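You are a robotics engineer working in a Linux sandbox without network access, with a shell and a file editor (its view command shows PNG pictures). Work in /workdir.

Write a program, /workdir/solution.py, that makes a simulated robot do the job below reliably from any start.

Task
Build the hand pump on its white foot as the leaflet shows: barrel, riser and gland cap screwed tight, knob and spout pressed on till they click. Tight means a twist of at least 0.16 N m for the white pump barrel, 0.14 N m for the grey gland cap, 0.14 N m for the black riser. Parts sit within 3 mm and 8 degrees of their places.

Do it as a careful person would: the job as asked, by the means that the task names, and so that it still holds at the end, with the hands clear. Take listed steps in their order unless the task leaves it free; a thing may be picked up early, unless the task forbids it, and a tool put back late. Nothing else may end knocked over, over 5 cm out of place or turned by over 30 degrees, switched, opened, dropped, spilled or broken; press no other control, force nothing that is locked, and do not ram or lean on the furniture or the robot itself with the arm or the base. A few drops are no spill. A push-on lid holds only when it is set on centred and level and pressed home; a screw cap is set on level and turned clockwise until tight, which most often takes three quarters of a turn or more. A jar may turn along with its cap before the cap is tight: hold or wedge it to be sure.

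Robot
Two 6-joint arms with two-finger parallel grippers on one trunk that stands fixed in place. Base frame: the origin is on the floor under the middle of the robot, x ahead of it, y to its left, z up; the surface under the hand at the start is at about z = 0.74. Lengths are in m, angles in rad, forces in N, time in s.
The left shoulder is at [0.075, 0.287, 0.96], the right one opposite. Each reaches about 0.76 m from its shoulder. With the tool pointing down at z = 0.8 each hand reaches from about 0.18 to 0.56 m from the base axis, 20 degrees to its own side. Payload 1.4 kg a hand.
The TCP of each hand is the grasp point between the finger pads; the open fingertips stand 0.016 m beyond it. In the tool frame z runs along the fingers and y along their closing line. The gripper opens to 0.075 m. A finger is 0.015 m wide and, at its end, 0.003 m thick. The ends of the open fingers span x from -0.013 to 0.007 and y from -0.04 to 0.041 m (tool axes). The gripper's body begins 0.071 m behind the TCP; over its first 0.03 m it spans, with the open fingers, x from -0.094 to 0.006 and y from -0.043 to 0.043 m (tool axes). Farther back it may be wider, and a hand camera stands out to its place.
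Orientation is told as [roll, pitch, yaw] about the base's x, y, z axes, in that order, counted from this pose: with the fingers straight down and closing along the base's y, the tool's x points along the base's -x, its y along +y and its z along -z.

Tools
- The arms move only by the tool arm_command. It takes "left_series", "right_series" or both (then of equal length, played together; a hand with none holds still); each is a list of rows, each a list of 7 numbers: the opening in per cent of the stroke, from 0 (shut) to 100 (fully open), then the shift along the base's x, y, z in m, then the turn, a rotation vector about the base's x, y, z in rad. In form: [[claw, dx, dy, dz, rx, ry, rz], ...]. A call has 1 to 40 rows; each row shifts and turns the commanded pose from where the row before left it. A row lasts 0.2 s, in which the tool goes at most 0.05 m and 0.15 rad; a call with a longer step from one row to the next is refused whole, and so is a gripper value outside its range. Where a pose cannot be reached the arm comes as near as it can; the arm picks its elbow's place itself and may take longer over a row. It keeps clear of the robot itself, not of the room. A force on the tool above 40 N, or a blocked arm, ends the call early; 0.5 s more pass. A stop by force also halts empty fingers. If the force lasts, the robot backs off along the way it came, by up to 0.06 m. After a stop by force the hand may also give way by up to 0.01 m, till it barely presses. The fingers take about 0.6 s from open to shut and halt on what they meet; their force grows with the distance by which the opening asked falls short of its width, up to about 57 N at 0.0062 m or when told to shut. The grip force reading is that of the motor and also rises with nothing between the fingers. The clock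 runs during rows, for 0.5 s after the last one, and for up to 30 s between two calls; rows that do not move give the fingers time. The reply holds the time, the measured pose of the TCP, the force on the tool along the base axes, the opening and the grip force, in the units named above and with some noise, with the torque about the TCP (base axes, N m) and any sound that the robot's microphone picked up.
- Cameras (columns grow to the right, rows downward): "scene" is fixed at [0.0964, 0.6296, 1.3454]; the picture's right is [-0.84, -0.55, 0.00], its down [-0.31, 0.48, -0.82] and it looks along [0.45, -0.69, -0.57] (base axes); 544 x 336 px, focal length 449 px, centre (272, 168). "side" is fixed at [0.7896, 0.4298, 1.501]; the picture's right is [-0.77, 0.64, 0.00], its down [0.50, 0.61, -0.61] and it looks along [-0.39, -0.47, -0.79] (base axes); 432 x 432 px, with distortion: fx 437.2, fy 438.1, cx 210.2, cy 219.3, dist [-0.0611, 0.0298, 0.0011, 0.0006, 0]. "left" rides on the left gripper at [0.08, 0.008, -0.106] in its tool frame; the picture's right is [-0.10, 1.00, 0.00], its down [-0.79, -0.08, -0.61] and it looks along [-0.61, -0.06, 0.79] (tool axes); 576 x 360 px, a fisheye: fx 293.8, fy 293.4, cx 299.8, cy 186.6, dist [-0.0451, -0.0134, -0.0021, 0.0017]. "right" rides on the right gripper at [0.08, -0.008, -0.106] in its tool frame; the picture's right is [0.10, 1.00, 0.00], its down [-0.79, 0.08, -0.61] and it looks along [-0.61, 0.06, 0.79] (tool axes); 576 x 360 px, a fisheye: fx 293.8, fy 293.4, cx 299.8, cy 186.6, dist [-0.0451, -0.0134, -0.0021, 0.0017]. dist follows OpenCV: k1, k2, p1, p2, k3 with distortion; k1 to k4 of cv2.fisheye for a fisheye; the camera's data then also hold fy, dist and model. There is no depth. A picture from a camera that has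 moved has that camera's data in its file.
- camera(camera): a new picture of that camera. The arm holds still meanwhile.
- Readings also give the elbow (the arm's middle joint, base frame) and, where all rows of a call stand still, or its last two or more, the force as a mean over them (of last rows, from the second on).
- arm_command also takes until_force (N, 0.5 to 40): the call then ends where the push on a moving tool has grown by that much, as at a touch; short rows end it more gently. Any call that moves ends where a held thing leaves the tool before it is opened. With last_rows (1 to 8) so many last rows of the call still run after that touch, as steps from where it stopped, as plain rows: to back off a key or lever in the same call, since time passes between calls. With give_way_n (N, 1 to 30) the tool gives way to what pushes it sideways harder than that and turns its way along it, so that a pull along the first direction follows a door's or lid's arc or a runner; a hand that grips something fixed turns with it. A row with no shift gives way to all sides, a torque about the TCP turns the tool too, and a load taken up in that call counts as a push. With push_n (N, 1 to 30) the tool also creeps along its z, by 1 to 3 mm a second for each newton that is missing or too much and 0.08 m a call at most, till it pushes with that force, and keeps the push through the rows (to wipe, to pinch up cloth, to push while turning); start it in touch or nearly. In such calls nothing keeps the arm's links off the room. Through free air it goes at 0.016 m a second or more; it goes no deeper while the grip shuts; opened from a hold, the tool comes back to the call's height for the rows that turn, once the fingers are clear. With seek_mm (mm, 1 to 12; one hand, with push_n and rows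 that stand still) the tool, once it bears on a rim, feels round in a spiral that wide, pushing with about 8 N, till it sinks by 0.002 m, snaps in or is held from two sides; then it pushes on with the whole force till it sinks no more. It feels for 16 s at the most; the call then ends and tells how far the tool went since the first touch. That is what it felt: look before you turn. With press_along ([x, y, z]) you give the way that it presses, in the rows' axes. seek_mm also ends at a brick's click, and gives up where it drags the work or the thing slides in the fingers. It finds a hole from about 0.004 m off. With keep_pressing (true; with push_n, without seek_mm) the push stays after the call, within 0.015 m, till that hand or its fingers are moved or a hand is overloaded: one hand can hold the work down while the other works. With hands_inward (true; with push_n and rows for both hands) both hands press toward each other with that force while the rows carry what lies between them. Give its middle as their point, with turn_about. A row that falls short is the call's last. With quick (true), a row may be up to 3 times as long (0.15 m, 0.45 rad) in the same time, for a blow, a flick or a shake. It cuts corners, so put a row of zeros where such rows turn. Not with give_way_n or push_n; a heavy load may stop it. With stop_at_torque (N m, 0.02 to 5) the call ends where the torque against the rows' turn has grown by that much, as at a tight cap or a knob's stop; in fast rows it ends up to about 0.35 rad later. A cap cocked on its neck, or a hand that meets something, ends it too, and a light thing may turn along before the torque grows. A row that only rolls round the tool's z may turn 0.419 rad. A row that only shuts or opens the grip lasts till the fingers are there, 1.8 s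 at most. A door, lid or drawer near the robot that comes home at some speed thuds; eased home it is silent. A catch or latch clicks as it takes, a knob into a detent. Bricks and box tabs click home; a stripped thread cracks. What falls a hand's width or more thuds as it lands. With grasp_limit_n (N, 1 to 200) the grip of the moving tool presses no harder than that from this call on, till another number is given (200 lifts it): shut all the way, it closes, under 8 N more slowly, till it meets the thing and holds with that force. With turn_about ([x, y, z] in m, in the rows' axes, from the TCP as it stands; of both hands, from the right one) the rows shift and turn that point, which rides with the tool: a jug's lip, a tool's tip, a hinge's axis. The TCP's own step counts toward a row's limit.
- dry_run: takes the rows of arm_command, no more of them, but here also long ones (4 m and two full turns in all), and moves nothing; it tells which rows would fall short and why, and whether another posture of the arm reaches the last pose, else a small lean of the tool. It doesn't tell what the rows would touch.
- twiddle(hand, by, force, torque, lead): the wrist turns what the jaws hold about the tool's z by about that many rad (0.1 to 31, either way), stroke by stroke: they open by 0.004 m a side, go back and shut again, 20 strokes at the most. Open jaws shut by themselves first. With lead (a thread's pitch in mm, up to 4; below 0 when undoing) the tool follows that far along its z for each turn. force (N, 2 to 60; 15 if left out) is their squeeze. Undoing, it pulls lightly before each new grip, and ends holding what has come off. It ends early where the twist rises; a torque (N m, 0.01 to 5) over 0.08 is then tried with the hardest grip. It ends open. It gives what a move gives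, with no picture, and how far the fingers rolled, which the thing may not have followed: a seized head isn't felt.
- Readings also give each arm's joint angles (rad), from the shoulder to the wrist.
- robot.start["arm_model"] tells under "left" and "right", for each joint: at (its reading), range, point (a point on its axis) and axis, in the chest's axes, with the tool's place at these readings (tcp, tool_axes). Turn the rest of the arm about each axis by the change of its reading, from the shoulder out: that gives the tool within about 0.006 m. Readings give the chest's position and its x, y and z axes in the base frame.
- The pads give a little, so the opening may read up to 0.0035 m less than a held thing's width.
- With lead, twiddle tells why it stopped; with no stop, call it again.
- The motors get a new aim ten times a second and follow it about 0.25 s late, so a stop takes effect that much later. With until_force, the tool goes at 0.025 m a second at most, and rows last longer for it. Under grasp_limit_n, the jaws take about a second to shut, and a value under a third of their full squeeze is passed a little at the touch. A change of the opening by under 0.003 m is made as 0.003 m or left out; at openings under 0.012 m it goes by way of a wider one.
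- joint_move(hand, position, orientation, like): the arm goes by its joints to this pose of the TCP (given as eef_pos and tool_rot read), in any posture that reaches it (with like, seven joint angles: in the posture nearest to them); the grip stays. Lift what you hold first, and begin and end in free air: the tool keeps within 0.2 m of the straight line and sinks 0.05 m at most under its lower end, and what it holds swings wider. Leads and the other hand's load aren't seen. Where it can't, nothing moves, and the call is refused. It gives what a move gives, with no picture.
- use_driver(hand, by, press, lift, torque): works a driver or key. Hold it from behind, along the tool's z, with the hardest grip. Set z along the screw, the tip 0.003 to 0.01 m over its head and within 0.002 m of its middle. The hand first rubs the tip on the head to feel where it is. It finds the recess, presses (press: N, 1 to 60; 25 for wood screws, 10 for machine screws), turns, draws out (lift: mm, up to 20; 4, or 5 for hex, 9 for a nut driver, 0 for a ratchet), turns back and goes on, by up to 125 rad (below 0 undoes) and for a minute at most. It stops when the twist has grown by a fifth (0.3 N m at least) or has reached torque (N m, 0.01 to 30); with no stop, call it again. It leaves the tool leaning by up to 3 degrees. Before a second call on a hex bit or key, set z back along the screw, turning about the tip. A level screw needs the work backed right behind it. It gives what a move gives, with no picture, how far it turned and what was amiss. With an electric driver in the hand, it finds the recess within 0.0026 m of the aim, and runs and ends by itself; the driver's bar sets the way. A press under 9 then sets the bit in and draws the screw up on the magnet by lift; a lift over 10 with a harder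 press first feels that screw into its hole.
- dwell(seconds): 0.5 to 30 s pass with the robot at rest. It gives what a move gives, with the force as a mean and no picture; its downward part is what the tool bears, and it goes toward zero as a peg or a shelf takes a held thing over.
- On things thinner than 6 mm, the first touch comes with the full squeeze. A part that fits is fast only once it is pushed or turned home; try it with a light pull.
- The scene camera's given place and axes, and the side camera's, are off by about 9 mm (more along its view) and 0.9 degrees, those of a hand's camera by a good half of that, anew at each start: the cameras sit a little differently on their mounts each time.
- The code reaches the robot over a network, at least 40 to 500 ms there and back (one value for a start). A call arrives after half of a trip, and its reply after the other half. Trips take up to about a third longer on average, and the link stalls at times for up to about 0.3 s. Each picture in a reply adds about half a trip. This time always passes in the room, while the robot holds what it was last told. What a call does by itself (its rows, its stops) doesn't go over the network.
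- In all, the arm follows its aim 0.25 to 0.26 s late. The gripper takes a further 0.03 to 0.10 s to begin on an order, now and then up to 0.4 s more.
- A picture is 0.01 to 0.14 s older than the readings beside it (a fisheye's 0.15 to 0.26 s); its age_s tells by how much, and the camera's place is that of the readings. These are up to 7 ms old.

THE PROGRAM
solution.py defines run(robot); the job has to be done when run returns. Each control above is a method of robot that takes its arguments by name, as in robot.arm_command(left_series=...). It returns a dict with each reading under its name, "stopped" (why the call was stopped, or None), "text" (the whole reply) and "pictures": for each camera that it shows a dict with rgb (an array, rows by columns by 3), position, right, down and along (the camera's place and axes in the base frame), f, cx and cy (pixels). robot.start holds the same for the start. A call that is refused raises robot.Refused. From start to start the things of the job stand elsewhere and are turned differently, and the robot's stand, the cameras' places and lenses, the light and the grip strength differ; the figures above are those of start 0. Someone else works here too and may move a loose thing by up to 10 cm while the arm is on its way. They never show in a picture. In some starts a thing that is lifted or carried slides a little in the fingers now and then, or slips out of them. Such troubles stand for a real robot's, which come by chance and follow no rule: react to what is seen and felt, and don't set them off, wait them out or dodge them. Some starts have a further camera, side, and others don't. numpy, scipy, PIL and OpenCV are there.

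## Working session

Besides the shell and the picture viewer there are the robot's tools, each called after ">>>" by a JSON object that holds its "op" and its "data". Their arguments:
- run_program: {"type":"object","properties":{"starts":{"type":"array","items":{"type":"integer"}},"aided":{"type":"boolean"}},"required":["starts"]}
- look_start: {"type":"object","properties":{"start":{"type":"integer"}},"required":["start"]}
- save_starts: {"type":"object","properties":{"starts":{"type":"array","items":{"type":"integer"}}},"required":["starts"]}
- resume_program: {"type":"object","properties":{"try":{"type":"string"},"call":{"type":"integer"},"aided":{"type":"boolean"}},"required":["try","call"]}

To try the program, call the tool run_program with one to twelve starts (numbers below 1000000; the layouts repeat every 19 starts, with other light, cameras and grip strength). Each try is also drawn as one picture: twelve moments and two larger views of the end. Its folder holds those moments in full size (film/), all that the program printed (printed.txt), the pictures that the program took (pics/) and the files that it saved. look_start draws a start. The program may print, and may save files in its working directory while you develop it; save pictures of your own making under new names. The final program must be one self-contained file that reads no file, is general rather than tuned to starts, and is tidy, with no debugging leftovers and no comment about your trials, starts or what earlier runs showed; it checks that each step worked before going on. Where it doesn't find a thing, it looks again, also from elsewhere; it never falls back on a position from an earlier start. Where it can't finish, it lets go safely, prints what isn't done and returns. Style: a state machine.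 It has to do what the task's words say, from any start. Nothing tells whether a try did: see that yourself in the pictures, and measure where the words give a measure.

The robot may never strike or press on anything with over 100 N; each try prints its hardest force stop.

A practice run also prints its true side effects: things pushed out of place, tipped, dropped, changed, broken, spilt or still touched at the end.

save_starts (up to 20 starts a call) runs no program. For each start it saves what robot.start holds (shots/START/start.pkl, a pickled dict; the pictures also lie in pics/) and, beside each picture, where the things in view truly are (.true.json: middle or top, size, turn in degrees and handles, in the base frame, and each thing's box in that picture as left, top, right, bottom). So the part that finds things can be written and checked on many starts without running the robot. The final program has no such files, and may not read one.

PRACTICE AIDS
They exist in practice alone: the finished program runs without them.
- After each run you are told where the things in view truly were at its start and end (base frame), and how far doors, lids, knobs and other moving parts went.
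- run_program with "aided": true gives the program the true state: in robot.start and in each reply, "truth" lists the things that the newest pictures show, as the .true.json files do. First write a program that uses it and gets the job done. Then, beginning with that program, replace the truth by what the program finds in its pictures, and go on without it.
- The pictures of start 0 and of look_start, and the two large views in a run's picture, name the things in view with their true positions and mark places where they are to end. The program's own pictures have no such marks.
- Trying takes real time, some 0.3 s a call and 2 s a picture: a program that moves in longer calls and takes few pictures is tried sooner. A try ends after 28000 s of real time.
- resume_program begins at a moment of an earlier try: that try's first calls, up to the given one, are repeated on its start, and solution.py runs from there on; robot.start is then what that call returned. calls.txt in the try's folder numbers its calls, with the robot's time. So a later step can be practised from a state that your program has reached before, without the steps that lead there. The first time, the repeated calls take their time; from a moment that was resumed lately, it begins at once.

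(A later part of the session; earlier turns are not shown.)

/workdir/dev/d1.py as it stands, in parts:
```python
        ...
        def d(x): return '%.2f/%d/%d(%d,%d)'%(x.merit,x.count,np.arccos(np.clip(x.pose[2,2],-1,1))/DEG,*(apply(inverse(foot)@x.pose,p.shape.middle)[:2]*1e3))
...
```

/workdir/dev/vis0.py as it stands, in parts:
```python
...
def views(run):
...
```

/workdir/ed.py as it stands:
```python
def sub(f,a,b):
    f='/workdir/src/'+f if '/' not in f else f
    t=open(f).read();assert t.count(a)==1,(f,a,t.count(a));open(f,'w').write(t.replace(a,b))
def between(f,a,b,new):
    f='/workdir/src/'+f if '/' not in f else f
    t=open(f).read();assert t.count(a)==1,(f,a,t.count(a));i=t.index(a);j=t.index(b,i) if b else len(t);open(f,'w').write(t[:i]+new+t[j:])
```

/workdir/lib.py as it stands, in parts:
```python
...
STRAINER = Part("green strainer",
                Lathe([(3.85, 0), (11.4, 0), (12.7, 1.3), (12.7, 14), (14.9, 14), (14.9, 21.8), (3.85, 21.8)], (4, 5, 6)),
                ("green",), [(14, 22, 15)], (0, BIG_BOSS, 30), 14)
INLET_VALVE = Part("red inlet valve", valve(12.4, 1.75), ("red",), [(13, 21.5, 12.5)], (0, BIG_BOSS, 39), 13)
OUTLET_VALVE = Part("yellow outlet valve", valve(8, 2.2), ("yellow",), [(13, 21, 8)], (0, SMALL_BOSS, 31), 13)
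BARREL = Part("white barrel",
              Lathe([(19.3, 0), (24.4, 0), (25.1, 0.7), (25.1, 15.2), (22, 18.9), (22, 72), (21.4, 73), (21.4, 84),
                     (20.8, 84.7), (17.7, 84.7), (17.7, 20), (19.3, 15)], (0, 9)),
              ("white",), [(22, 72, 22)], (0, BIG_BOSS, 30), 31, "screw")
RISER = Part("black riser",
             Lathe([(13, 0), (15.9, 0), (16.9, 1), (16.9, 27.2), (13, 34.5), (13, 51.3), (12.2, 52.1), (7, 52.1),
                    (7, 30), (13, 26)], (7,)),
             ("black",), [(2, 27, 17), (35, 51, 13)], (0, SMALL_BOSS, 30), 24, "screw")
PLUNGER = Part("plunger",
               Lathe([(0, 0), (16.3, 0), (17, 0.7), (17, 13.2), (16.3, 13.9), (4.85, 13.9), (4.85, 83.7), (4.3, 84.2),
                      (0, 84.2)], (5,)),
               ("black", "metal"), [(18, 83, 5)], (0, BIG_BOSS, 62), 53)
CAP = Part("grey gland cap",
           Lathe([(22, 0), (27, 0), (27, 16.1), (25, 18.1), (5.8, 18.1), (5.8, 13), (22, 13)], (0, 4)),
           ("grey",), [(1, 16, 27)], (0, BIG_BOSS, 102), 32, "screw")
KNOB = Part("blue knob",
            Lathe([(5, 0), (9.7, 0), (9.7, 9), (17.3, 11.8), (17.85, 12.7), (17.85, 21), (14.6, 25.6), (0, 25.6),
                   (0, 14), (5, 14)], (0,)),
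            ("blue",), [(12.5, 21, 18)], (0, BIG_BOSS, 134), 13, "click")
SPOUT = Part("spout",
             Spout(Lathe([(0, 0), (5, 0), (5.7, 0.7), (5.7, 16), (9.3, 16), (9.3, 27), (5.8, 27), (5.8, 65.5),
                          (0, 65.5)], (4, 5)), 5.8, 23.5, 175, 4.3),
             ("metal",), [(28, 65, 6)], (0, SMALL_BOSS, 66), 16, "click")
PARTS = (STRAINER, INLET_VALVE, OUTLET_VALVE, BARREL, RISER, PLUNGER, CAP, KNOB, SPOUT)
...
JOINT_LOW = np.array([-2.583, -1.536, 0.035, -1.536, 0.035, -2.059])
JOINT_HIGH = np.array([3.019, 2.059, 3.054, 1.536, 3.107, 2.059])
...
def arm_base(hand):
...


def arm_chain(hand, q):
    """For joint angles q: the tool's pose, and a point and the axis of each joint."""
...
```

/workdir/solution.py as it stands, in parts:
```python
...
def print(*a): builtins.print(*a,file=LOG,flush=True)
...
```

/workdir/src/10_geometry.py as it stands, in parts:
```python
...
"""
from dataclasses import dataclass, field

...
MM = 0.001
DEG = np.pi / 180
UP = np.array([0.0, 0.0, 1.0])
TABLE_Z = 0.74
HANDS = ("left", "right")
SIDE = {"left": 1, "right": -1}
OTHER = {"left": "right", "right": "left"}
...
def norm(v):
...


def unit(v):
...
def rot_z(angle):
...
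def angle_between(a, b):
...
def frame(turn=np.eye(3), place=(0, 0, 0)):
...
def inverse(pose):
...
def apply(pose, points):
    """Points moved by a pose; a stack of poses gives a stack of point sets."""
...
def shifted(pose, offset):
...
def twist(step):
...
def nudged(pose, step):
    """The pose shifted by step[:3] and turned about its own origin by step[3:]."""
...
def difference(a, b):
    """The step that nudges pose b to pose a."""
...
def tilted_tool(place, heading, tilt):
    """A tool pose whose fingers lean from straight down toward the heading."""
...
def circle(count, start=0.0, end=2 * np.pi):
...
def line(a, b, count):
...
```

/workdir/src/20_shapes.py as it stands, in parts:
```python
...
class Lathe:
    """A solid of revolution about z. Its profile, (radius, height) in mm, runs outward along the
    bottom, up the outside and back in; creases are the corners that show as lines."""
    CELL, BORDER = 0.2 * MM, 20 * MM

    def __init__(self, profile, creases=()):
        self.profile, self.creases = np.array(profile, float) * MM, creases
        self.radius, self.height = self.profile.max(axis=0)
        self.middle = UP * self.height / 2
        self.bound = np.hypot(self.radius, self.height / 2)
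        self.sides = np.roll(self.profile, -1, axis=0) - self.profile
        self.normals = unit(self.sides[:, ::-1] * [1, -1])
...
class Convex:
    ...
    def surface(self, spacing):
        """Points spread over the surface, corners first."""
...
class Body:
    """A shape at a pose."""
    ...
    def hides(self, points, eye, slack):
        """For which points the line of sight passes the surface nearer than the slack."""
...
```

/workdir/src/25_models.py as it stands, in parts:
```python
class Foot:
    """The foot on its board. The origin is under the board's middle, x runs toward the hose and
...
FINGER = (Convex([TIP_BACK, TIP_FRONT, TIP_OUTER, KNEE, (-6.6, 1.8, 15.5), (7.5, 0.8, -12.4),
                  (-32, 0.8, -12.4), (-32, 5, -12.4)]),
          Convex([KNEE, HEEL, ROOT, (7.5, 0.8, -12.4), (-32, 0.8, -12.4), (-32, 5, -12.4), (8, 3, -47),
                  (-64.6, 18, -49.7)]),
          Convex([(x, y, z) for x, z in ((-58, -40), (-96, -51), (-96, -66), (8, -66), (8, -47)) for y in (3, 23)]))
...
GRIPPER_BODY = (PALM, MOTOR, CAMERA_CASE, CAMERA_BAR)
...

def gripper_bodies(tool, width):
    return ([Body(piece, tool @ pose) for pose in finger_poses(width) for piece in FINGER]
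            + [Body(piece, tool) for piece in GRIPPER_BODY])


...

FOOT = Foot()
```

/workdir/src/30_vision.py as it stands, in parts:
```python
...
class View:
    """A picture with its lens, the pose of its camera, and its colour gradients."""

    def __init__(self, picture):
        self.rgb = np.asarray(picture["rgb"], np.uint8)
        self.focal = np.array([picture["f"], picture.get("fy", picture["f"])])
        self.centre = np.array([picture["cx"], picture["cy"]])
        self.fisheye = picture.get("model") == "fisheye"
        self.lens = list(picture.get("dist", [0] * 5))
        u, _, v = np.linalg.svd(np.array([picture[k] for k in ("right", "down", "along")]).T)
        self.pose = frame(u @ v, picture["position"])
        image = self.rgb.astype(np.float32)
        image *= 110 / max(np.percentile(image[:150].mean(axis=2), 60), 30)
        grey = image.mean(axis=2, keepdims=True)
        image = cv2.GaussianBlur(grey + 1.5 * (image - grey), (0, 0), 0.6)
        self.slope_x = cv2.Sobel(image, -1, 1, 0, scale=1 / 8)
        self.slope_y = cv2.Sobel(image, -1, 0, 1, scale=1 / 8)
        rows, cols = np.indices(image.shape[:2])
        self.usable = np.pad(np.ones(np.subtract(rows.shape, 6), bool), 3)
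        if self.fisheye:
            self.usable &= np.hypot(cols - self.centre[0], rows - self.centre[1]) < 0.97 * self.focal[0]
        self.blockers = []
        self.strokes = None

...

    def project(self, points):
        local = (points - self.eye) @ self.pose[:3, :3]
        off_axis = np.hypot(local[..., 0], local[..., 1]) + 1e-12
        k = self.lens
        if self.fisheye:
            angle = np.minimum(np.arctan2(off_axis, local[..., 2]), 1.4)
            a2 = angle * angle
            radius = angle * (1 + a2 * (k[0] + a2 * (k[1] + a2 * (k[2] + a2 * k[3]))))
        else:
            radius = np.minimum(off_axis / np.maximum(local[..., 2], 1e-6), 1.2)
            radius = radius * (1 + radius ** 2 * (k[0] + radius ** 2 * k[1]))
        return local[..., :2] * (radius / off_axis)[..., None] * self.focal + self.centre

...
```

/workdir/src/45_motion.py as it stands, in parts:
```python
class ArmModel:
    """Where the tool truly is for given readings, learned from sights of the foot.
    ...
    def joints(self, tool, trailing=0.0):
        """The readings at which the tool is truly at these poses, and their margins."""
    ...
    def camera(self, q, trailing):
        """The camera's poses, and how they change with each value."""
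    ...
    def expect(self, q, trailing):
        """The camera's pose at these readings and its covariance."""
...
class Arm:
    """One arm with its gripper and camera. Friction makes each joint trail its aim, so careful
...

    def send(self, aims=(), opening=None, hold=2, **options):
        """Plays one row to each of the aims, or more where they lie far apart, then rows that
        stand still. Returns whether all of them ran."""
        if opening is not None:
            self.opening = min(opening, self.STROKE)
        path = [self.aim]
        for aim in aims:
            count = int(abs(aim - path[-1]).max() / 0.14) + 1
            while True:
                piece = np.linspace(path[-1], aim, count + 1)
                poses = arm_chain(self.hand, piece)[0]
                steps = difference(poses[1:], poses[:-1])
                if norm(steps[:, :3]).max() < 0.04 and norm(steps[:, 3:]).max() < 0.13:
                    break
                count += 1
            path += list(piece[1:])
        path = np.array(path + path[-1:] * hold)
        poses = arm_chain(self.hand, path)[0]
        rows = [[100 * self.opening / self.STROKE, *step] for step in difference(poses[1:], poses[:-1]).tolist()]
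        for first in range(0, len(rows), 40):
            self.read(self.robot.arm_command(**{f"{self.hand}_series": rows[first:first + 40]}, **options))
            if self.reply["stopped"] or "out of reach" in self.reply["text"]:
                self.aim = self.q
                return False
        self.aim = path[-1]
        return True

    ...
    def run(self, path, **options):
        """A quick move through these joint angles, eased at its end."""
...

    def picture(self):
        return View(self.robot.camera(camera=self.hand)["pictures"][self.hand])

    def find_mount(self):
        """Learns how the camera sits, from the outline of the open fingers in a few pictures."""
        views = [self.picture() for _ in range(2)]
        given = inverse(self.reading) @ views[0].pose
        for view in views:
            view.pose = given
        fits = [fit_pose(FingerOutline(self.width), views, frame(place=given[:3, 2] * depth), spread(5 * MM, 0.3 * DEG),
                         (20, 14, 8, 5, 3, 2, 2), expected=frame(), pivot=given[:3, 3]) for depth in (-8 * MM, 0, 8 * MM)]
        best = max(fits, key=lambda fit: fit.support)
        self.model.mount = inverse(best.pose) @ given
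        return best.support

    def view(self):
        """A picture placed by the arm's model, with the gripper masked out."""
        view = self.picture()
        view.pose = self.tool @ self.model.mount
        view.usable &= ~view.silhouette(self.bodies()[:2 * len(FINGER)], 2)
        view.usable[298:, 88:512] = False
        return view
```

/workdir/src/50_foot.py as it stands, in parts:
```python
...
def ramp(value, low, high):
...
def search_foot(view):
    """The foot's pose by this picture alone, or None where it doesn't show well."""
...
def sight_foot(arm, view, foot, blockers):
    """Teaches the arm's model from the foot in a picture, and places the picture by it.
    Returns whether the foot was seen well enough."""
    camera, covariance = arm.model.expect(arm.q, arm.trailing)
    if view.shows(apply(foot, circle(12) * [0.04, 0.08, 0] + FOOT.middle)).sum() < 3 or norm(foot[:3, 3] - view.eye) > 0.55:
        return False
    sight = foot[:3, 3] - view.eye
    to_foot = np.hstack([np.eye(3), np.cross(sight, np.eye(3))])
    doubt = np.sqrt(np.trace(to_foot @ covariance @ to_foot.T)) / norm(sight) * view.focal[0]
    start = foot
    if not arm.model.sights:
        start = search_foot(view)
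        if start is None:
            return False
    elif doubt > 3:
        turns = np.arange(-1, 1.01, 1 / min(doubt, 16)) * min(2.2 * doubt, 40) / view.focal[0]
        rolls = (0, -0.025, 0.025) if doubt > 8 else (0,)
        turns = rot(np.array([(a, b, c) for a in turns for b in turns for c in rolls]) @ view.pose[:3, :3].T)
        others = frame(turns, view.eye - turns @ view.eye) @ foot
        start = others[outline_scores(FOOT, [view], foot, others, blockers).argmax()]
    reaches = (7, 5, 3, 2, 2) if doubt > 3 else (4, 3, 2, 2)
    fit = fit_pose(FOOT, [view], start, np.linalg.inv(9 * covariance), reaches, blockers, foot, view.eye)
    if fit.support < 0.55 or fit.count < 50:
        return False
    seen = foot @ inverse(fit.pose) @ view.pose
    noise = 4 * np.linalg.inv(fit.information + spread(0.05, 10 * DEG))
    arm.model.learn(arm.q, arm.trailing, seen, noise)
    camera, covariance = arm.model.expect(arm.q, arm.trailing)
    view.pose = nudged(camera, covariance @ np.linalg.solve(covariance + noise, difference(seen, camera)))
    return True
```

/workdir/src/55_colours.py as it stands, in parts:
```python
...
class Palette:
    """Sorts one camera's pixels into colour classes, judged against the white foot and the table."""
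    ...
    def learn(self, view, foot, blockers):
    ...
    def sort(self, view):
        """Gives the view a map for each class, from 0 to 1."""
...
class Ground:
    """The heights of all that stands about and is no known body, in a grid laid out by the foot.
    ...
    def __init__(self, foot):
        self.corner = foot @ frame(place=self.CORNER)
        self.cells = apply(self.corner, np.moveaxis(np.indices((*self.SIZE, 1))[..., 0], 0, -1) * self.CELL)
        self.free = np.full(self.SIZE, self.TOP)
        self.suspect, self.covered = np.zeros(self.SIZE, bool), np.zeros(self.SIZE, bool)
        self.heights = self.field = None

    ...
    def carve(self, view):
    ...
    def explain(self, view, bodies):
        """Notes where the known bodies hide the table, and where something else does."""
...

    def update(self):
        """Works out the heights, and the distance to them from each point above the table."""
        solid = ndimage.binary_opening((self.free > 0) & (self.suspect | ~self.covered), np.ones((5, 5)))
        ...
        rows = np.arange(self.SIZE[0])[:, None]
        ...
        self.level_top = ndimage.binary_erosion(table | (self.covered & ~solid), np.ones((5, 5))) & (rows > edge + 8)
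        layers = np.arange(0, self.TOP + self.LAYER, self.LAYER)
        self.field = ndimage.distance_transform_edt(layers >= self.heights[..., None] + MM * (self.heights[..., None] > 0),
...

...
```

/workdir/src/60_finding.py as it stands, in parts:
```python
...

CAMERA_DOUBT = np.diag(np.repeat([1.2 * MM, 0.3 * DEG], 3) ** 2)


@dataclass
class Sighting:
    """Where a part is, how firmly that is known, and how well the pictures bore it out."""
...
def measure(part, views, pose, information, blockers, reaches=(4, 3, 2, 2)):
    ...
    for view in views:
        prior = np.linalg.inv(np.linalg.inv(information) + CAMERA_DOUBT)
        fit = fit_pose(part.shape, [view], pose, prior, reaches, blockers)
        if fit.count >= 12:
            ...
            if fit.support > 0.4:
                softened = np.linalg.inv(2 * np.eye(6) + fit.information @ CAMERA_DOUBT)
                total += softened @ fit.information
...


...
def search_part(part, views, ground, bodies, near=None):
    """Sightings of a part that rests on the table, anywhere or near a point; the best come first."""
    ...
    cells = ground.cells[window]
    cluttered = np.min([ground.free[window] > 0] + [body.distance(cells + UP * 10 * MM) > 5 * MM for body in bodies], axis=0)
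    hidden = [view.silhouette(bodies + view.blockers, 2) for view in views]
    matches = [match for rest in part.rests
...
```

View /workdir/v/a.png

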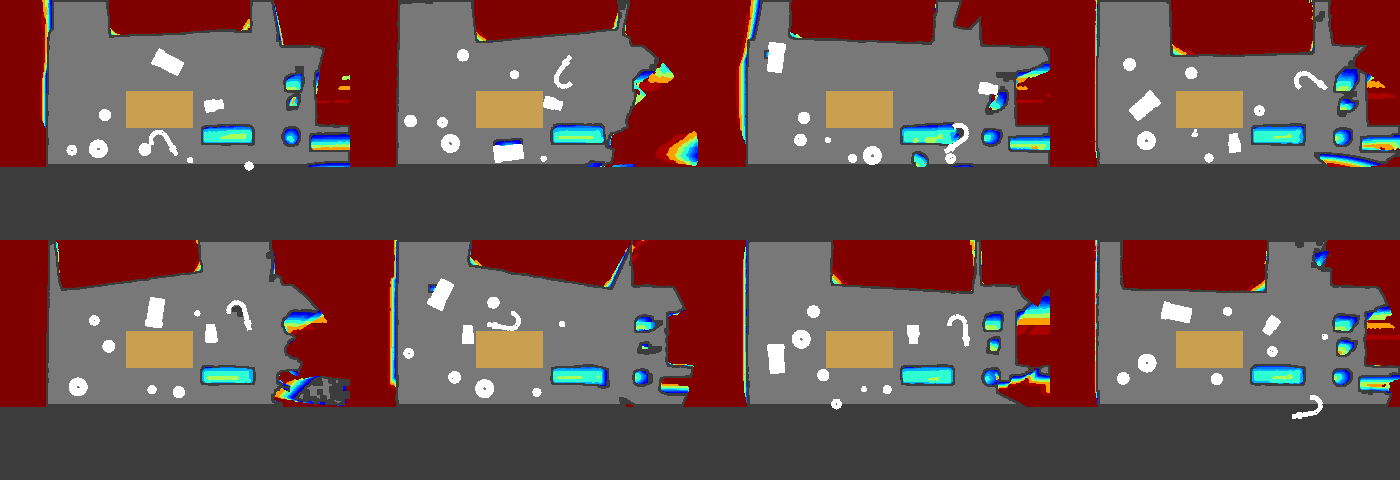

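```bash
cd /workdir
python - <<'E'
from ed import *
sub('20_shapes.py','CELL, BORDER = 0.2 * MM, 20 * MM','CELL, BORDER = 0.2 * MM, 40 * MM')
between('55_colours.py','    def update(self):','        layers = ','''    def on_table(self):
        """The cells short of the table's front edge and its left end, and those that lie in the
        open air next to these."""
        table = ndimage.binary_opening(self.free == 0, np.ones((5, 5)))
        rows, cols = np.indices(self.SIZE)
        behind = rows - np.percentile(table.argmax(axis=0)[table.any(axis=0)], 25)
        within = cols[:, ::-1] - np.percentile(table[:, ::-1].argmax(axis=1)[table.any(axis=1)], 25)
        return np.minimum(behind, within) > 7, (behind < 6) | ((within < 4) & (within > -16))

    def update(self):
        """Works out the heights, and the distance to them from each point above the table."""
        inside, air = self.on_table()
        solid = ndimage.binary_opening((self.free > 0) & (self.suspect | ~self.covered) & ~air, np.ones((5, 5)))
        self.heights = np.where(solid, ndimage.median_filter(self.free, 3), 0)
        self.inside = inside & ~solid
''')
sub('55_colours.py','self.heights = self.field = None','self.heights = self.inside = self.field = None')
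sub('60_finding.py','''    cluttered = np.min([ground.free[window] > 0] + [body.distance(cells + UP * 10 * MM) > 5 * MM for body in bodies], axis=0)
''','''    cluttered = ((ground.free > 0) & ~ground.on_table()[1])[window]
    for body in bodies:
        cluttered &= body.distance(cells + UP * 10 * MM) > 5 * MM
''')
sub('60_finding.py','''CAMERA_DOUBT = np.diag(np.repeat([1.2 * MM, 0.3 * DEG], 3) ** 2)


''','')
sub('60_finding.py','''        prior = np.linalg.inv(np.linalg.inv(information) + CAMERA_DOUBT)
''','''        doubt = view.doubt_at(apply(pose, part.shape.middle))
        prior = np.linalg.inv(np.linalg.inv(information) + doubt)
''')
sub('60_finding.py','fit.information @ CAMERA_DOUBT','fit.information @ doubt')
sub('30_vision.py','''        self.blockers = []
''','''        self.doubt = np.diag(np.repeat([MM, 0.25 * DEG], 3) ** 2)
        self.blockers, self.classes = [], {}
''')
sub('30_vision.py','''    def project(self, points):''','''    def doubt_at(self, point):
        """The covariance that the doubt about the camera's pose gives to a thing at this point."""
        lever = np.eye(6)
        lever[:3, 3:] = np.cross(point - self.eye, np.eye(3))
        return lever @ self.doubt @ lever.T

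    def project(self, points):''')
sub('30_vision.py','"""A picture with its lens, the pose of its camera, and its colour gradients."""','''"""A picture with its lens, the pose of its camera, and its colour gradients. Blockers are
    bodies that were in the way only at that moment."""''')
between('50_foot.py','    sight = foot[:3, 3] - view.eye','    start = foot','''    doubt = np.sqrt(np.trace(view.doubt_at(foot[:3, 3])[:3, :3])) / norm(foot[:3, 3] - view.eye) * view.focal[0]
''')
sub('50_foot.py','''    camera, covariance = arm.model.expect(arm.q, arm.trailing)
    if view.shows''','''    if view.shows''')
sub('50_foot.py','np.linalg.inv(9 * covariance)','np.linalg.inv(9 * view.doubt)')
between('50_foot.py','    view.pose = nudged(camera',None,'''    gain = covariance @ np.linalg.inv(covariance + noise)
    view.pose = nudged(camera, gain @ difference(seen, camera))
    view.doubt = gain @ noise + ArmModel.SCATTER
    return True
''')
between('45_motion.py','    def picture(self):','    def find_mount','''    def grip(self, force):
        self.send(opening=0.0, grasp_limit_n=force)

    def open(self, width):
        self.send(opening=width)

    def picture(self):
        return View(self.robot.camera(camera=self.hand)["pictures"][self.hand])

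''')
sub('45_motion.py','''        view.pose = self.tool @ self.model.mount
''','''        view.pose, view.doubt = self.model.expect(self.q, self.trailing)
''')
sub('45_motion.py','''    def send(self, aims''','''    def links(self, q):
        """Points along the wrist and the forearm."""
        points = arm_chain(self.hand, q)[1]
        shares = np.array([[0, 0, 1], [0, 1, 0], [0.25, 0.75, 0], [0.5, 0.5, 0], [0.75, 0.25, 0], [1, 0, 0]])
        return apply(twist(self.model.values[:6]), shares @ points[..., 2:5, :])

    def send(self, aims''')
sub('25_models.py','''def gripper_bodies''','''def gripper_skin():
    """Points on the shut gripper, the way each moves as it opens, and how much each stands for."""
    pieces = []
    for side in (1, -1):
        for piece, spacing, girth in zip(FINGER, (6.5 * MM, 17 * MM, 27 * MM), (0, 3 * MM, 6 * MM)):
            pieces += [(*point * [1, side, 1], side / 2, girth) for point in piece.surface(spacing)]
    for piece in GRIPPER_BODY:
        pieces += [(*point, 0, 8 * MM) for point in piece.surface(30 * MM)]
    pieces = np.array(pieces)
    return pieces[:, :3], pieces[:, 3:4] * [0, 1, 0], pieces[:, 4]


def gripper_points(tools, widths):
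    return apply(tools, SKIN + SKIN_OPENS * np.asarray(widths)[..., None, None])


def gripper_bodies''')
sub('25_models.py','FOOT = Foot()','FOOT = Foot()\nSKIN, SKIN_OPENS, SKIN_GIRTH = gripper_skin()\nLINK_GIRTH = 42 * MM')
E
cat > src/70_bench.py <<'E'
# ---------------------------------------------------------------------------- the work place

class Trouble(Exception):
    """A step didn't work out."""


@dataclass
class Hold:
    """A part in a hand, with its pose in the tool's frame."""
    part: Part
    arm: Arm
    pose: np.ndarray
    width: float


class Bench:
    """What is known of the work place, and the ways to look at it and to move through it."""

    def __init__(self, robot):
        self.arms = {hand: Arm(robot, hand) for hand in HANDS}
        self.palettes = {hand: Palette() for hand in HANDS}
        self.random = np.random.default_rng(1)
        self.foot = self.ground = self.hold = None
        self.loose, self.built = {}, {}
        self.views = []

    def bodies(self, without=None):
        """The foot and the parts on it and on the table."""
        poses = {**{part: sighting.pose for part, sighting in self.loose.items()}, **self.built}
        return [Body(FOOT, self.foot)] + [Body(part.shape, pose) for part, pose in poses.items() if part is not without]

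    # ---- room to move

    def distance(self, points, bodies):
        """How far points are from the bodies and all else but the table, up to 40 mm."""
        if self.ground.field is None:
            nearest = np.minimum(points[..., 2] - TABLE_Z - 0.09, 0.4 * (0.17 - apply(inverse(self.foot), points)[..., 0]))
        else:
            nearest = self.ground.distance(points) - 2 * MM
        nearest = np.minimum(nearest, 40 * MM + LINK_GIRTH)
        for body in bodies:
            near = norm(points - apply(body.pose, body.shape.middle)) < body.shape.bound + 50 * MM
            nearest[near] = np.minimum(nearest[near], body.distance(points[near]))
        return nearest

    def room(self, arm, tools, q, widths, bodies):
        """For poses of an arm: how far it stays from everything but the table, and from the table."""
        points, links = gripper_points(tools, widths), arm.links(q)
        room = np.minimum((self.distance(points, bodies) - SKIN_GIRTH).min(axis=-1),
                          self.distance(links, bodies).min(axis=-1) - 0.6 * LINK_GIRTH)
        return room, (points[..., 2] - TABLE_Z - SKIN_GIRTH / 2).min(axis=-1)

    def apart(self, arm, tools, q):
        """For poses of an arm: how far it stays from the other one."""
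        other = self.arms[OTHER[arm.hand]]
        palm = np.array([(0, 0, -0.02), (-0.05, 0, -0.07), (0, 0, -0.08), (0.08, 0, -0.115)])
        mine = np.concatenate([apply(tools, palm), arm.links(q)], axis=-2)
        others = np.vstack([apply(other.tool, palm), other.links(other.q)])
        return norm(mine[..., None, :] - others).min(axis=(-1, -2)) - 0.125

    def path_room(self, arm, q):
        """How far the arm and what it holds stay from all things, along joint angles q."""
        tools, bodies = arm.model.tool(q), self.bodies()
        rooms = [*self.room(arm, tools, q, max(arm.width, arm.opening), bodies), self.apart(arm, tools, q) + 20 * MM]
        if self.hold and self.hold.arm is arm:
            load = apply(tools @ self.hold.pose, self.hold.part.skin[::7])
            rooms += [self.distance(load, bodies).min(axis=-1), load[..., 2].min(axis=-1) - TABLE_Z]
        return np.min(rooms, axis=0)

    def travel(self, arm, goal):
        """Takes an arm to these joint angles, swinging it up as high as the way needs."""
        lift, options = np.array([0, -1, 0, 0.7, 0, 0]), []
        for first, last in ((0, 0), (0.1, 0.1), (0.2, 0.1), (0.1, 0.2), (0.22, 0.22), (0.35, 0.15), (0.15, 0.35),
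                            (0.35, 0.35), (0.5, 0.5), (0.7, 0.7)):
            corners = [arm.q, *np.clip([arm.q + first * lift, goal + last * lift], JOINT_LOW + 0.05, JOINT_HIGH - 0.05),
                       goal] if first else [arm.q, goal]
            path = np.vstack([np.linspace(a, b, int(abs(b - a).max() / 0.025) + 2) for a, b in zip(corners, corners[1:])])
            room = np.minimum(self.path_room(arm, path), 30 * MM)
            needed = np.min([room[end] - 4 * MM + 0.12 * abs(path - path[end]).max(axis=1) for end in (0, -1)], axis=0)
            options.append(((np.minimum(needed, 28 * MM) - room).max(), len(options), corners, path))
            if options[-1][0] <= 0:
                break
        lack, _, corners, path = min(options)
        if lack > 16 * MM:
            raise Trouble("no free way for the arm")
        rows = [q for a, b in zip(corners, corners[1:]) for q in np.linspace(a, b, int(abs(b - a).max() / 0.13) + 2)[1:]]
        if not arm.run(rows):
            raise Trouble("the arm was stopped on its way")

    def park(self, arm):
        goal = arm.model.joints(tilted_tool((0.28, 0.37 * SIDE[arm.hand], 0.99), 0, 0))[0]
        if abs(goal - arm.q).max() > 0.15:
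            if self.ground:
                self.travel(arm, goal)
            else:
                arm.run([goal])

    def turn_to(self, hand):
        """Gives the table over to one arm."""
        self.park(self.arms[OTHER[hand]])
        return self.arms[hand]

    # ---- looking

    def look(self, arm):
        """Takes a picture, and learns from it what there is to learn about the arm and the table."""
        view = arm.view()
        view.blockers = self.arms[OTHER[arm.hand]].bodies()[-len(GRIPPER_BODY):]
        if self.hold:
            view.blockers.append(Body(self.hold.part.shape, self.hold.arm.tool @ self.hold.pose))
        if self.foot is None:
            pose = search_foot(view)
            if pose is None:
                return view
            self.foot = frame(rot_z(np.arctan2(pose[1, 0], pose[0, 0])), (*pose[:2, 3], TABLE_Z))
            self.ground = Ground(self.foot)
        view.sighted = sight_foot(arm, view, self.foot, self.bodies()[1:])
        if view.sighted and not self.built:
            self.palettes[arm.hand].learn(view, self.foot, self.bodies()[1:])
        if self.ground.field is not None:
            self.take_in(arm, view)
        return view

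    def take_in(self, arm, view):
        self.palettes[arm.hand].sort(view)
        if np.trace(view.doubt[:3, :3]) < (5 * MM) ** 2:
            self.ground.carve(view)
        self.views = self.views[-35:] + [view]

    def viewpoints(self, arm, target, distances, count=2500):
        """Safe poses of an arm, as joint angles and eyes, from which its camera sees the target."""
        draw = lambda low, high: self.random.uniform(low, high, count)
        heading = np.arctan2(*(target - arm_base(arm.hand))[1::-1]) + draw(-1, 1)
        turns = tilted_tool(np.zeros(3), heading, draw(-10, 60) * DEG)[:, :3, :3] @ rot_z(draw(-1.2, 1.2))
        lean = draw(14, 32) * DEG
        sights = unit(np.stack([-np.sin(lean), draw(-0.2, 0.2), np.cos(lean)], axis=1)) * draw(*distances)[:, None]
        tools = frame(turns, target - (turns @ (arm.model.mount[:3, 3] + sights)[..., None])[..., 0])
        q, margin = arm.model.joints(tools)
        tools, q = tools[margin > 0.08][:400], q[margin > 0.08][:400]
        safe = self.path_room(arm, q) > 30 * MM if len(q) else []
        return q[safe], (tools @ arm.model.mount)[safe, :3, 3]

    def look_at(self, target, distances=(0.17, 0.28), steepness=0.85, unlike=(), hands=HANDS):
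        """A picture of a place from as near as may be, from about this steeply above it and from
        another side than the given views; None where no camera gets there."""
        options = []
        for hand in hands:
            arm = self.arms[hand]
            for q, eye in zip(*self.viewpoints(arm, target, distances)):
                way = unit(eye - target)
                novelty = min([angle_between(way, view.eye - target) for view in unlike] + [0.8])
                options.append((2 * abs(way[2] - steepness) + 5 * norm(eye - target) - 1.5 * novelty
                                + 0.15 * abs(q - arm.q).max(), hand, q, eye))
        around = target + circle(5) * 12 * MM + UP * 10 * MM
        bodies = [body for body in self.bodies() if body.distance(target) > 5 * MM]
        options = [(cost + 2 * np.max([body.hides(around, eye, MM) for body in bodies] + [[0] * 5], axis=0).mean(), hand, q)
                   for cost, hand, q, eye in sorted(options, key=lambda option: option[0])[:25]]
        if not options:
            return None
        _, hand, q = min(options, key=lambda option: option[0])
        arm = self.turn_to(hand)
        self.travel(arm, q)
        return self.look(arm)

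    def survey(self):
        """Finds the foot, calibrates both arms on it, and maps the table with the parts on it."""
        for arm in self.arms.values():
            self.park(arm)
        taken = []
        for hand in sorted(HANDS) * 2:
            if not self.arms[hand].model.sights:
                taken += self.survey_with(self.arms[hand])
        if not all(arm.model.sights for arm in self.arms.values()):
            raise Trouble("the white foot wasn't found")
        for arm, view, q, trailing in taken:
            if not view.sighted:
                view.pose, view.doubt = arm.model.expect(q, trailing)
            self.take_in(arm, view)
        for part in (STRAINER, INLET_VALVE, OUTLET_VALVE, KNOB, BARREL, PLUNGER, CAP, RISER, SPOUT):
            self.search(part, self.views)
        for view in self.views:
            self.ground.explain(view, self.bodies())
        self.ground.update()

    def survey_with(self, arm):
        side, taken = SIDE[arm.hand], []

        def look():
            taken.append((arm, self.look(arm), arm.q, arm.trailing))

        self.turn_to(arm.hand)
        for x, y, heading, tilt in ((0.42, 0.28, 0, 15), (0.42, 0.08, -15, 20), (0.44, 0.14, -45, 25)):
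            arm.run([arm.model.joints(tilted_tool((x, y * side, 0.935), heading * side * DEG, tilt * DEG))[0]])
            if not taken:
                arm.find_mount()
            look()
        if not arm.model.sights:
            arm.run([arm.model.joints(tilted_tool((0.28, 0.37 * side, 0.99), 0, 0))[0]])
            return []
        q, _ = self.viewpoints(arm, apply(self.foot, FOOT.middle), (0.2, 0.34))
        slopes = arm.model.camera(q, 0 * q)[1] if len(q) else None
        for _ in range(min(6, len(q))):
            doubts = slopes @ arm.model.doubt @ slopes.transpose(0, 2, 1) + 3 * ArmModel.SCATTER
            best = np.linalg.slogdet(doubts)[1].argmax()
            slopes[best] = 0
            self.travel(arm, q[best])
            look()
        for x, y in ((0.14, 0.04), (0.12, 0.25), (-0.08, 0.25), (-0.13, 0.06)):
            target = apply(self.foot, np.array([x, y * side, 0]))
            q, eyes = self.viewpoints(arm, target, (0.24, 0.34))
            if len(q):
                self.travel(arm, q[unit(eyes - target)[:, 2].argmax()])
                look()
        return taken

    def search(self, part, views, near=None):
        """Looks for a loose part in these views, and notes it if it shows well enough."""
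        sightings = search_part(part, views, self.ground, self.bodies(without=part), near)
        if sightings and sightings[0].merit > 0.38:
            self.loose[part] = sightings[0]
            return True
        return False
E
cat > src/75_planning.py <<'E'
# ---------------------------------------------------------------------------- planning grasps

SPINS = np.arange(24) * 15 * DEG
FINGER_GAP = 5.5 * MM
STANDOFF = 60 * MM


def strain(value, bad, good):
    """A cost that grows from 0 to 1 as a value sinks from good to bad, and is endless beyond."""
    return np.where(value > bad, ramp(value, good, bad) ** 2, np.inf)


def ways_out(tools):
    """The two directions in which a hand may leave a grasp: backward, or mainly upward."""
    return np.stack([-tools[..., :3, 2], unit(UP - 0.3 * tools[..., :3, 2])])


class Grasps:
    """The ways to hold a part across its axis, as poses of the tool in the part's frame.

    A row holds one kind of grasp at each spin about that axis, if the part is round; spins of
    one kind are the same to the part, so it may be taken at one and left at another."""
    PAD_POINTS = np.array([(0, 0), (0, 6), (0, 10), (0, 12.5), (3, 12), (-3, 12)]) * MM

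    def __init__(self, part):
        self.part, kinds = part, []
        for low, high, radius in part.bands:
            band = line(UP * low, UP * high, 40)
            heights = np.linspace(low + 3 * MM, high - 2 * MM, int((high - low) / (13 * MM)) + 2)
            for height, tilt, (x, z) in product(heights, np.arange(-180, 180, 10) * DEG, self.PAD_POINTS):
                tool = tilted_tool(UP * height, 0, tilt) @ frame(place=(-x, 0, -z))
                across, _, along = apply(inverse(tool), band).T
                contact = (high - low) * np.mean((abs(across) < 6 * MM) & (abs(along - 2 * MM) < 13 * MM))
                if contact > 4.5 * MM and (z < 8 * MM or radius < 16 * MM or high - low < 20 * MM):
                    cost = (1.5 * ramp(contact, 13 * MM, 4.5 * MM) ** 2 + 0.6 * ramp(z, 6 * MM, 13 * MM)
                            + 5 * abs(height - part.shape.middle[2]))
                    kinds += [(frame(rot_z(spin)) @ tool, 2 * radius, cost) for spin in (SPINS[:1] if part.round else SPINS)]
        tools, widths, costs = (np.array(x) for x in zip(*kinds))
        openings = np.minimum(widths + 2 * FINGER_GAP, Arm.STROKE)
        fits = self.gap(tools, widths, slack=2.5 * MM) > -1.2 * MM
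        self.tools = frame(rot_z(SPINS if part.round else SPINS[:1])) @ tools[fits, None]
        self.widths, self.openings, self.costs = widths[fits], openings[fits], costs[fits]
        self.above = {}

    def gap(self, tools, widths, slack=0.0):
        """How far the gripper stays from the part itself."""
        girth = np.where(SKIN_OPENS.any(axis=1), SKIN_GIRTH / 2 - slack * (SKIN_GIRTH > 0), SKIN_GIRTH)
        return (self.part.shape.distance(gripper_points(tools, widths)) - girth).min(axis=-1)

    def above_table(self, pose):
        """Which grasps stay above the table with the part at this pose."""
        key = tuple(np.round(pose[2], 4))
        if key not in self.above:
            ups = np.einsum("i,ksij->ksj", pose[2], self.tools)
            heights = (ups[..., :3] @ (SKIN + SKIN_OPENS * self.openings[:, None, None]).transpose(0, 2, 1)
                       - SKIN_GIRTH / 2).min(axis=-1)
            self.above[key] = heights + ups[..., 3] > TABLE_Z + 0.8 * MM
        return self.above[key]


class Stand:
    """A pose at which a part is taken or left, with the cost of each kind of grasp there.
    The costs go by the arms' reach alone until the stand is checked for room."""

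    def __init__(self, bench, grasps, pose, cost=0.0, seat=False):
        self.bench, self.grasps, self.pose, self.cost, self.seat = bench, grasps, pose, cost, seat
        self.checked = False
        self.costs = np.array([self.spin_costs(hand)[0].min(axis=1) for hand in HANDS])

    def check(self):
        self.checked = True
        self.costs = np.array([self.spin_costs(hand)[0].min(axis=1) for hand in HANDS])

    def spin_costs(self, hand, kinds=None):
        """The cost of each grasp, and the better way out of it."""
        grasps, part, arm = self.grasps, self.grasps.part, self.bench.arms[hand]
        costs, ways = np.full(grasps.tools.shape[:2], np.inf), np.zeros(grasps.tools.shape[:2], int)
        allowed = grasps.above_table(self.pose).copy()
        if kinds is not None:
            allowed[~np.isin(np.arange(len(allowed)), kinds)] = False
        if not allowed.any():
            return costs, ways
        tools = self.pose @ grasps.tools[allowed]
        q, margin = arm.model.joints(tools)
        if self.seat:
            margin = np.minimum(margin, arm.model.joints(shifted(tools, UP * (part.entry + 20 * MM)))[1] + 0.02)
        costs[allowed] = 3 * strain(margin, 0.045, 0.25) + 0.12 * ((q[:, 4] - np.pi / 2) ** 2 + q[:, 5] ** 2)
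        if self.checked and np.isfinite(costs).any():
            kept = np.isfinite(costs)
            extra, ways[kept] = self.room_costs(arm, np.nonzero(kept)[0], self.pose @ grasps.tools[kept])
            costs[kept] += extra
        if self.seat and part.joint == "screw":
            costs += 0.4 * sum(np.isinf(np.roll(costs, turn, axis=1)) for turn in (1, 2, 3, 4))
        return costs, ways

    def room_costs(self, arm, kinds, tools):
        bench, grasps, part = self.bench, self.grasps, self.grasps.part
        bodies, openings = bench.bodies(without=part), grasps.openings[kinds]
        q = arm.model.joints(tools)[0]
        room, above = bench.room(arm, tools, q, openings, bodies)
        if self.seat:
            room = np.minimum(room, bench.room(arm, tools, q, grasps.widths[kinds], bodies)[0])
        costs = 3 * strain(room, 0.5 * MM, 7 * MM) + strain(above, 0.5 * MM, 5 * MM)
        options = np.full((2, len(tools)), np.inf)
        for option, way in zip(options, ways_out(tools)):
            live = np.isfinite(costs)
            option[live] = 0
            for share, least in ((1, 9 * MM), (0.6, 3 * MM), (0.25, 0.5 * MM)):
                if live.any():
                    backed = shifted(tools[live], way[live] * share * STANDOFF)
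                    q, margin = arm.model.joints(backed)
                    room = np.minimum(bench.room(arm, backed, q, openings[live], bodies)[0],
                                      grasps.gap(inverse(self.pose) @ backed, openings[live]) + least - MM)
                    option[live] = np.maximum(option[live], strain(room, least, least + 5 * MM) + strain(margin, 0.03, 0.1))
                    live = np.isfinite(option)
        return costs + options.min(axis=0), (options + [[0], [0.05]]).argmin(axis=0)

    def grasp(self, hand, kind):
        """The tool's pose for the best spin of this kind, and the way out; None if there is none."""
        self.checked = True
        costs, ways = self.spin_costs(hand, [kind])
        spin = costs[kind].argmin()
        if np.isinf(costs[kind, spin]):
            return None
        tool = self.pose @ self.grasps.tools[kind, spin]
        return tool, ways_out(tool)[ways[kind, spin]]


@dataclass
class Leg:
    """One carry: the hand, its kind of grasp, and where it leaves the part."""
    hand: str
    kind: int
    goal: Stand


def seat_pose(bench, part, yaw=np.pi):
    return bench.foot @ frame(rot_z(yaw), part.seat)


def seat_stands(bench, grasps):
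    """Loose parts may be let go a little above their seat; the spout may go in turned aside."""
    part = grasps.part
    raised = UP * {"loose": min(0.45 * part.entry, 7 * MM), "screw": 6 * MM, "click": 0}[part.joint]
    stands = []
    for turn in (0,) if part.round else np.arange(-120, 121, 15) * DEG:
        pose = shifted(seat_pose(bench, part, np.pi + turn), raised)
        if part.round or bench.distance(apply(pose, part.shape.path), bench.bodies(without=part)).min() > 14 * MM:
            stands.append(Stand(bench, grasps, pose, 0.5 * abs(turn) + 0.5 * (turn != 0), seat=True))
    return stands


def relay_stands(bench, grasps):
    """Poses on free patches of the table where a part may wait for a new grasp."""
    part, ground, bodies = grasps.part, bench.ground, bench.bodies(without=grasps.part)
    inside = ndimage.distance_transform_edt(ground.inside)[::4, ::4] * ground.CELL
    cells = ground.cells[::4, ::4]
    room = np.minimum(inside + 10 * MM, 0.075)
    for body in bodies:
        room = np.minimum(room, norm(cells[..., None, :2] - apply(body.pose, np.vstack(body.shape.lumps))[:, :2]).min(axis=-1))
    room[bodies[0].distance(cells) < 0] = 0
    reach = np.sort([norm(cells - arm_base(hand) * [1, 1, 0] - UP * TABLE_Z) for hand in HANDS], axis=0)
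    worth = np.where((room > part.shape.radius + 12 * MM) & (reach[0] < 0.6), room - 0.15 * reach[0] - 0.05 * reach[1], -1)
    stands = []
    for _ in range(12):
        spot = np.unravel_index(worth.argmax(), worth.shape)
        if worth[spot] == -1:
            break
        worth[norm(cells - cells[spot]) < 65 * MM] = -1
        for rest in part.rests:
            skin = apply(rest, part.skin)
            footing = np.ptp(skin[skin[:, 2] < skin[:, 2].min() + 0.8 * MM, :2], axis=0).max()
            on_end = part.round and abs(rest[2, 2]) > 0.99
            for yaw in (0,) if on_end else SPINS[::2]:
                pose = frame(rot_z(yaw), cells[spot] * [1, 1, 0]) @ rest
                points = apply(pose, part.skin[::5])
                room_left = bench.distance(points, bodies).min()
                if room_left > 10 * MM and ground.inside[ground.index(points)].all():
                    cost = 3 * ramp(footing, 12 * MM, 4 * MM) + 0.5 * (not on_end) + ramp(room_left, 30 * MM, 10 * MM)
                    stands.append(Stand(bench, grasps, pose, cost))
    return stands


def cheapest_route(start, relays, seats, kind_costs):
    """The legs from the start by way of up to three relays to a seat, and their cost."""
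    stands = relays + seats
    costs, extras = np.array([stand.costs for stand in stands]), np.array([stand.cost for stand in stands])
    taken, origins, rounds, best = start.costs + kind_costs, None, [], (np.inf, 0, 0)
    for count in range(4 if relays else 1):
        totals = (costs + taken).reshape(len(stands), -1)
        values = totals.min(axis=1) + extras
        rounds.append((totals.argmin(axis=1), origins))
        last = len(relays) + values[len(relays):].argmin()
        best = min(best, (values[last], count, last))
        if relays:
            onward = costs[:len(relays)] + values[:len(relays), None, None]
            taken, origins = onward.min(axis=0) + kind_costs + 2.5, onward.argmin(axis=0).ravel()
    value, count, index = best
    legs = []
    for choices, origins in rounds[count::-1] if np.isfinite(value) else []:
        side, kind = divmod(choices[index], len(kind_costs[0]))
        legs.insert(0, Leg(HANDS[side], kind, stands[index]))
        index = None if origins is None else origins[choices[index]]
    return legs, value


def plan_route(bench, grasps, start_costs, kind_costs):
    """The legs that take a part to its seat; it waits on the table only where that pays."""
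    seats, relays = seat_stands(bench, grasps), []
    while seats:
        legs, value = cheapest_route(start_costs, relays, seats, kind_costs)
        unchecked = [leg.goal for leg in legs if not leg.goal.checked]
        for stand in unchecked:
            stand.check()
        if not unchecked:
            if not relays and value > 4.5:
                relays = relay_stands(bench, grasps)
                if relays:
                    continue
            return legs, value
    return [], np.inf
E
sed -i 's/^from dataclasses import dataclass, field/from dataclasses import dataclass, field\nfrom itertools import product/' src/10_geometry.py
sed -i 's/        self.blockers, self.classes = \[\], {}/        self.blockers, self.classes, self.sighted = [], {}, False/' src/30_vision.py
python build.py; cd dev; (python d1.py 20 21 23 24 > ../v/o1.txt &  python d1.py 27 29 31 32 > ../v/o2.txt; wait); cat ../v/o1.txt ../v/o2.txt | grep  -e black; cat > p1.py <<'E'
from util import *
class B(Bench):
    def __init__(s,st):
        out,G,foot=pickle.load(open(f'/workdir/dev/found{st}.pkl','rb'));M=pickle.load(open(f'/workdir/runs/010_start{st}/log.pkl','rb'))[2]
        s.arms={}
        for h in HANDS:
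            a=Arm.__new__(Arm);a.hand=h;a.model=M[h];s.arms[h]=a
        s.foot=foot;G.update();s.ground=G;s.hold=None;s.built={};s.loose={p:Sighting(out[p.name],None) for p in PARTS}
def show(b,g,legs):
    o=''
    for l in legs:
        T=g.tools[l.kind,0];tau=np.arctan2(T[0,2],-T[2,2])/DEG if g.part.round else np.arccos(-T[2,2])/DEG
        o+=' |%s t%d z%d ->%s'%(l.hand[0],round(tau),(T@[0,0,.016,1])[2]*1e3,'seat' if l.goal.seat else '%d(%.2f,%.2f)'%(np.arccos(np.clip(l.goal.pose[2,2],-1,1))/DEG,*l.goal.pose[:2,3]))
    return o
if __name__=='__main__':
  t=time.time();GR={p:Grasps(p) for p in PARTS};print(len(SKIN),time.time()-t,[len(g.widths) for g in GR.values()])
  for st in map(int,sys.argv[1:]):
    b=B(st);print('start',st,b.foot[:2,3])
    for p in PARTS:
        t=time.time();g=GR[p];s=Stand(b,g,b.loose[p].pose);s.check()
        legs,v=plan_route(b,g,s,np.array([g.costs]*2))
        print('  %-8s %4.1fs %.1f (start %.1f)'%(p.name[:8],time.time()-t,v,s.costs.min()),show(b,g,legs))
        del b.loose[p];b.built[p]=seat_pose(b,p)
E
timeout 550 python p1.py 20 23
```

```text
  black ri 1.9s n=16 0.66/438/97(12,-163) 0.38/465/99(12,-161) 0.26/330/99(-82,-390)
  black ri 1.9s n=16 0.53/400/98(16,-131) 0.35/373/99(17,-127) 0.24/416/0(20,-122)
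  black ri 2.2s n=16 0.64/308/98(-155,-175) 0.45/320/98(-157,-177) 0.27/418/99(-17,174)
  black ri 2.7s n=16 0.49/486/97(-100,-74) 0.38/472/99(-102,-75) 0.29/491/0(-110,-74)
  black ri 1.8s n=16 0.61/407/98(49,-154) 0.45/406/99(47,-160) 0.26/415/0(43,-154)
  black ri 1.8s n=16 0.50/444/98(44,124) 0.36/436/99(41,124) 0.26/373/0(141,47)
  black ri 2.3s n=16 0.63/400/98(45,-161) 0.47/261/99(65,-399) 0.40/268/99(65,-396)
  black ri 2.4s n=16 0.67/370/98(71,-184) 0.43/383/98(73,-185) 0.31/396/0(77,-189)
188 2.6123430728912354 [432, 429, 432, 262, 542, 1057, 643, 429, 10873]
start 20 [0.5677 0.1311]
  green st  0.8s 1.4 (start 0.0)  |l t30 z14 ->seat
  red inle  1.4s inf (start 0.2) 
  yellow o  1.3s 1.6 (start 0.0)  |l t40 z17 ->seat
  white ba  0.6s inf (start inf) 
  black ri  0.6s 2.8 (start 0.3)  |r t70 z39 ->seat
  plunger   2.7s 0.1 (start 0.0)  |l t60 z56 ->seat
  grey gla  1.3s 0.7 (start 0.0)  |l t30 z5 ->seat
  blue kno  1.4s 0.5 (start 0.0)  |l t30 z10 ->seat
  spout     5.6s 5.6 (start 0.1)  |l t100 z34 ->93(0.41,0.28) |l t90 z52 ->seat
start 23 [ 0.5639 -0.0173]
  green st  0.8s 1.5 (start 0.0)  |r t40 z15 ->seat
  red inle  1.4s 1.5 (start 0.0)  |r t40 z14 ->seat
  yellow o  1.0s 1.6 (start 0.0)  |l t50 z18 ->seat
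  white ba  1.4s 3.0 (start 0.0)  |l t-40 z62 ->0(0.45,0.24) |l t50 z37 ->seat
  black ri  3.6s 5.9 (start 0.0)  |r t140 z22 ->99(0.43,0.11) |l t70 z47 ->seat
  plunger   2.7s 0.1 (start 0.0)  |l t50 z54 ->seat
  grey gla  1.5s 0.8 (start 0.0)  |l t50 z7 ->seat
  blue kno  1.4s 0.5 (start 0.0)  |r t50 z12 ->seat
  spout     1.3s inf (start inf) 
```

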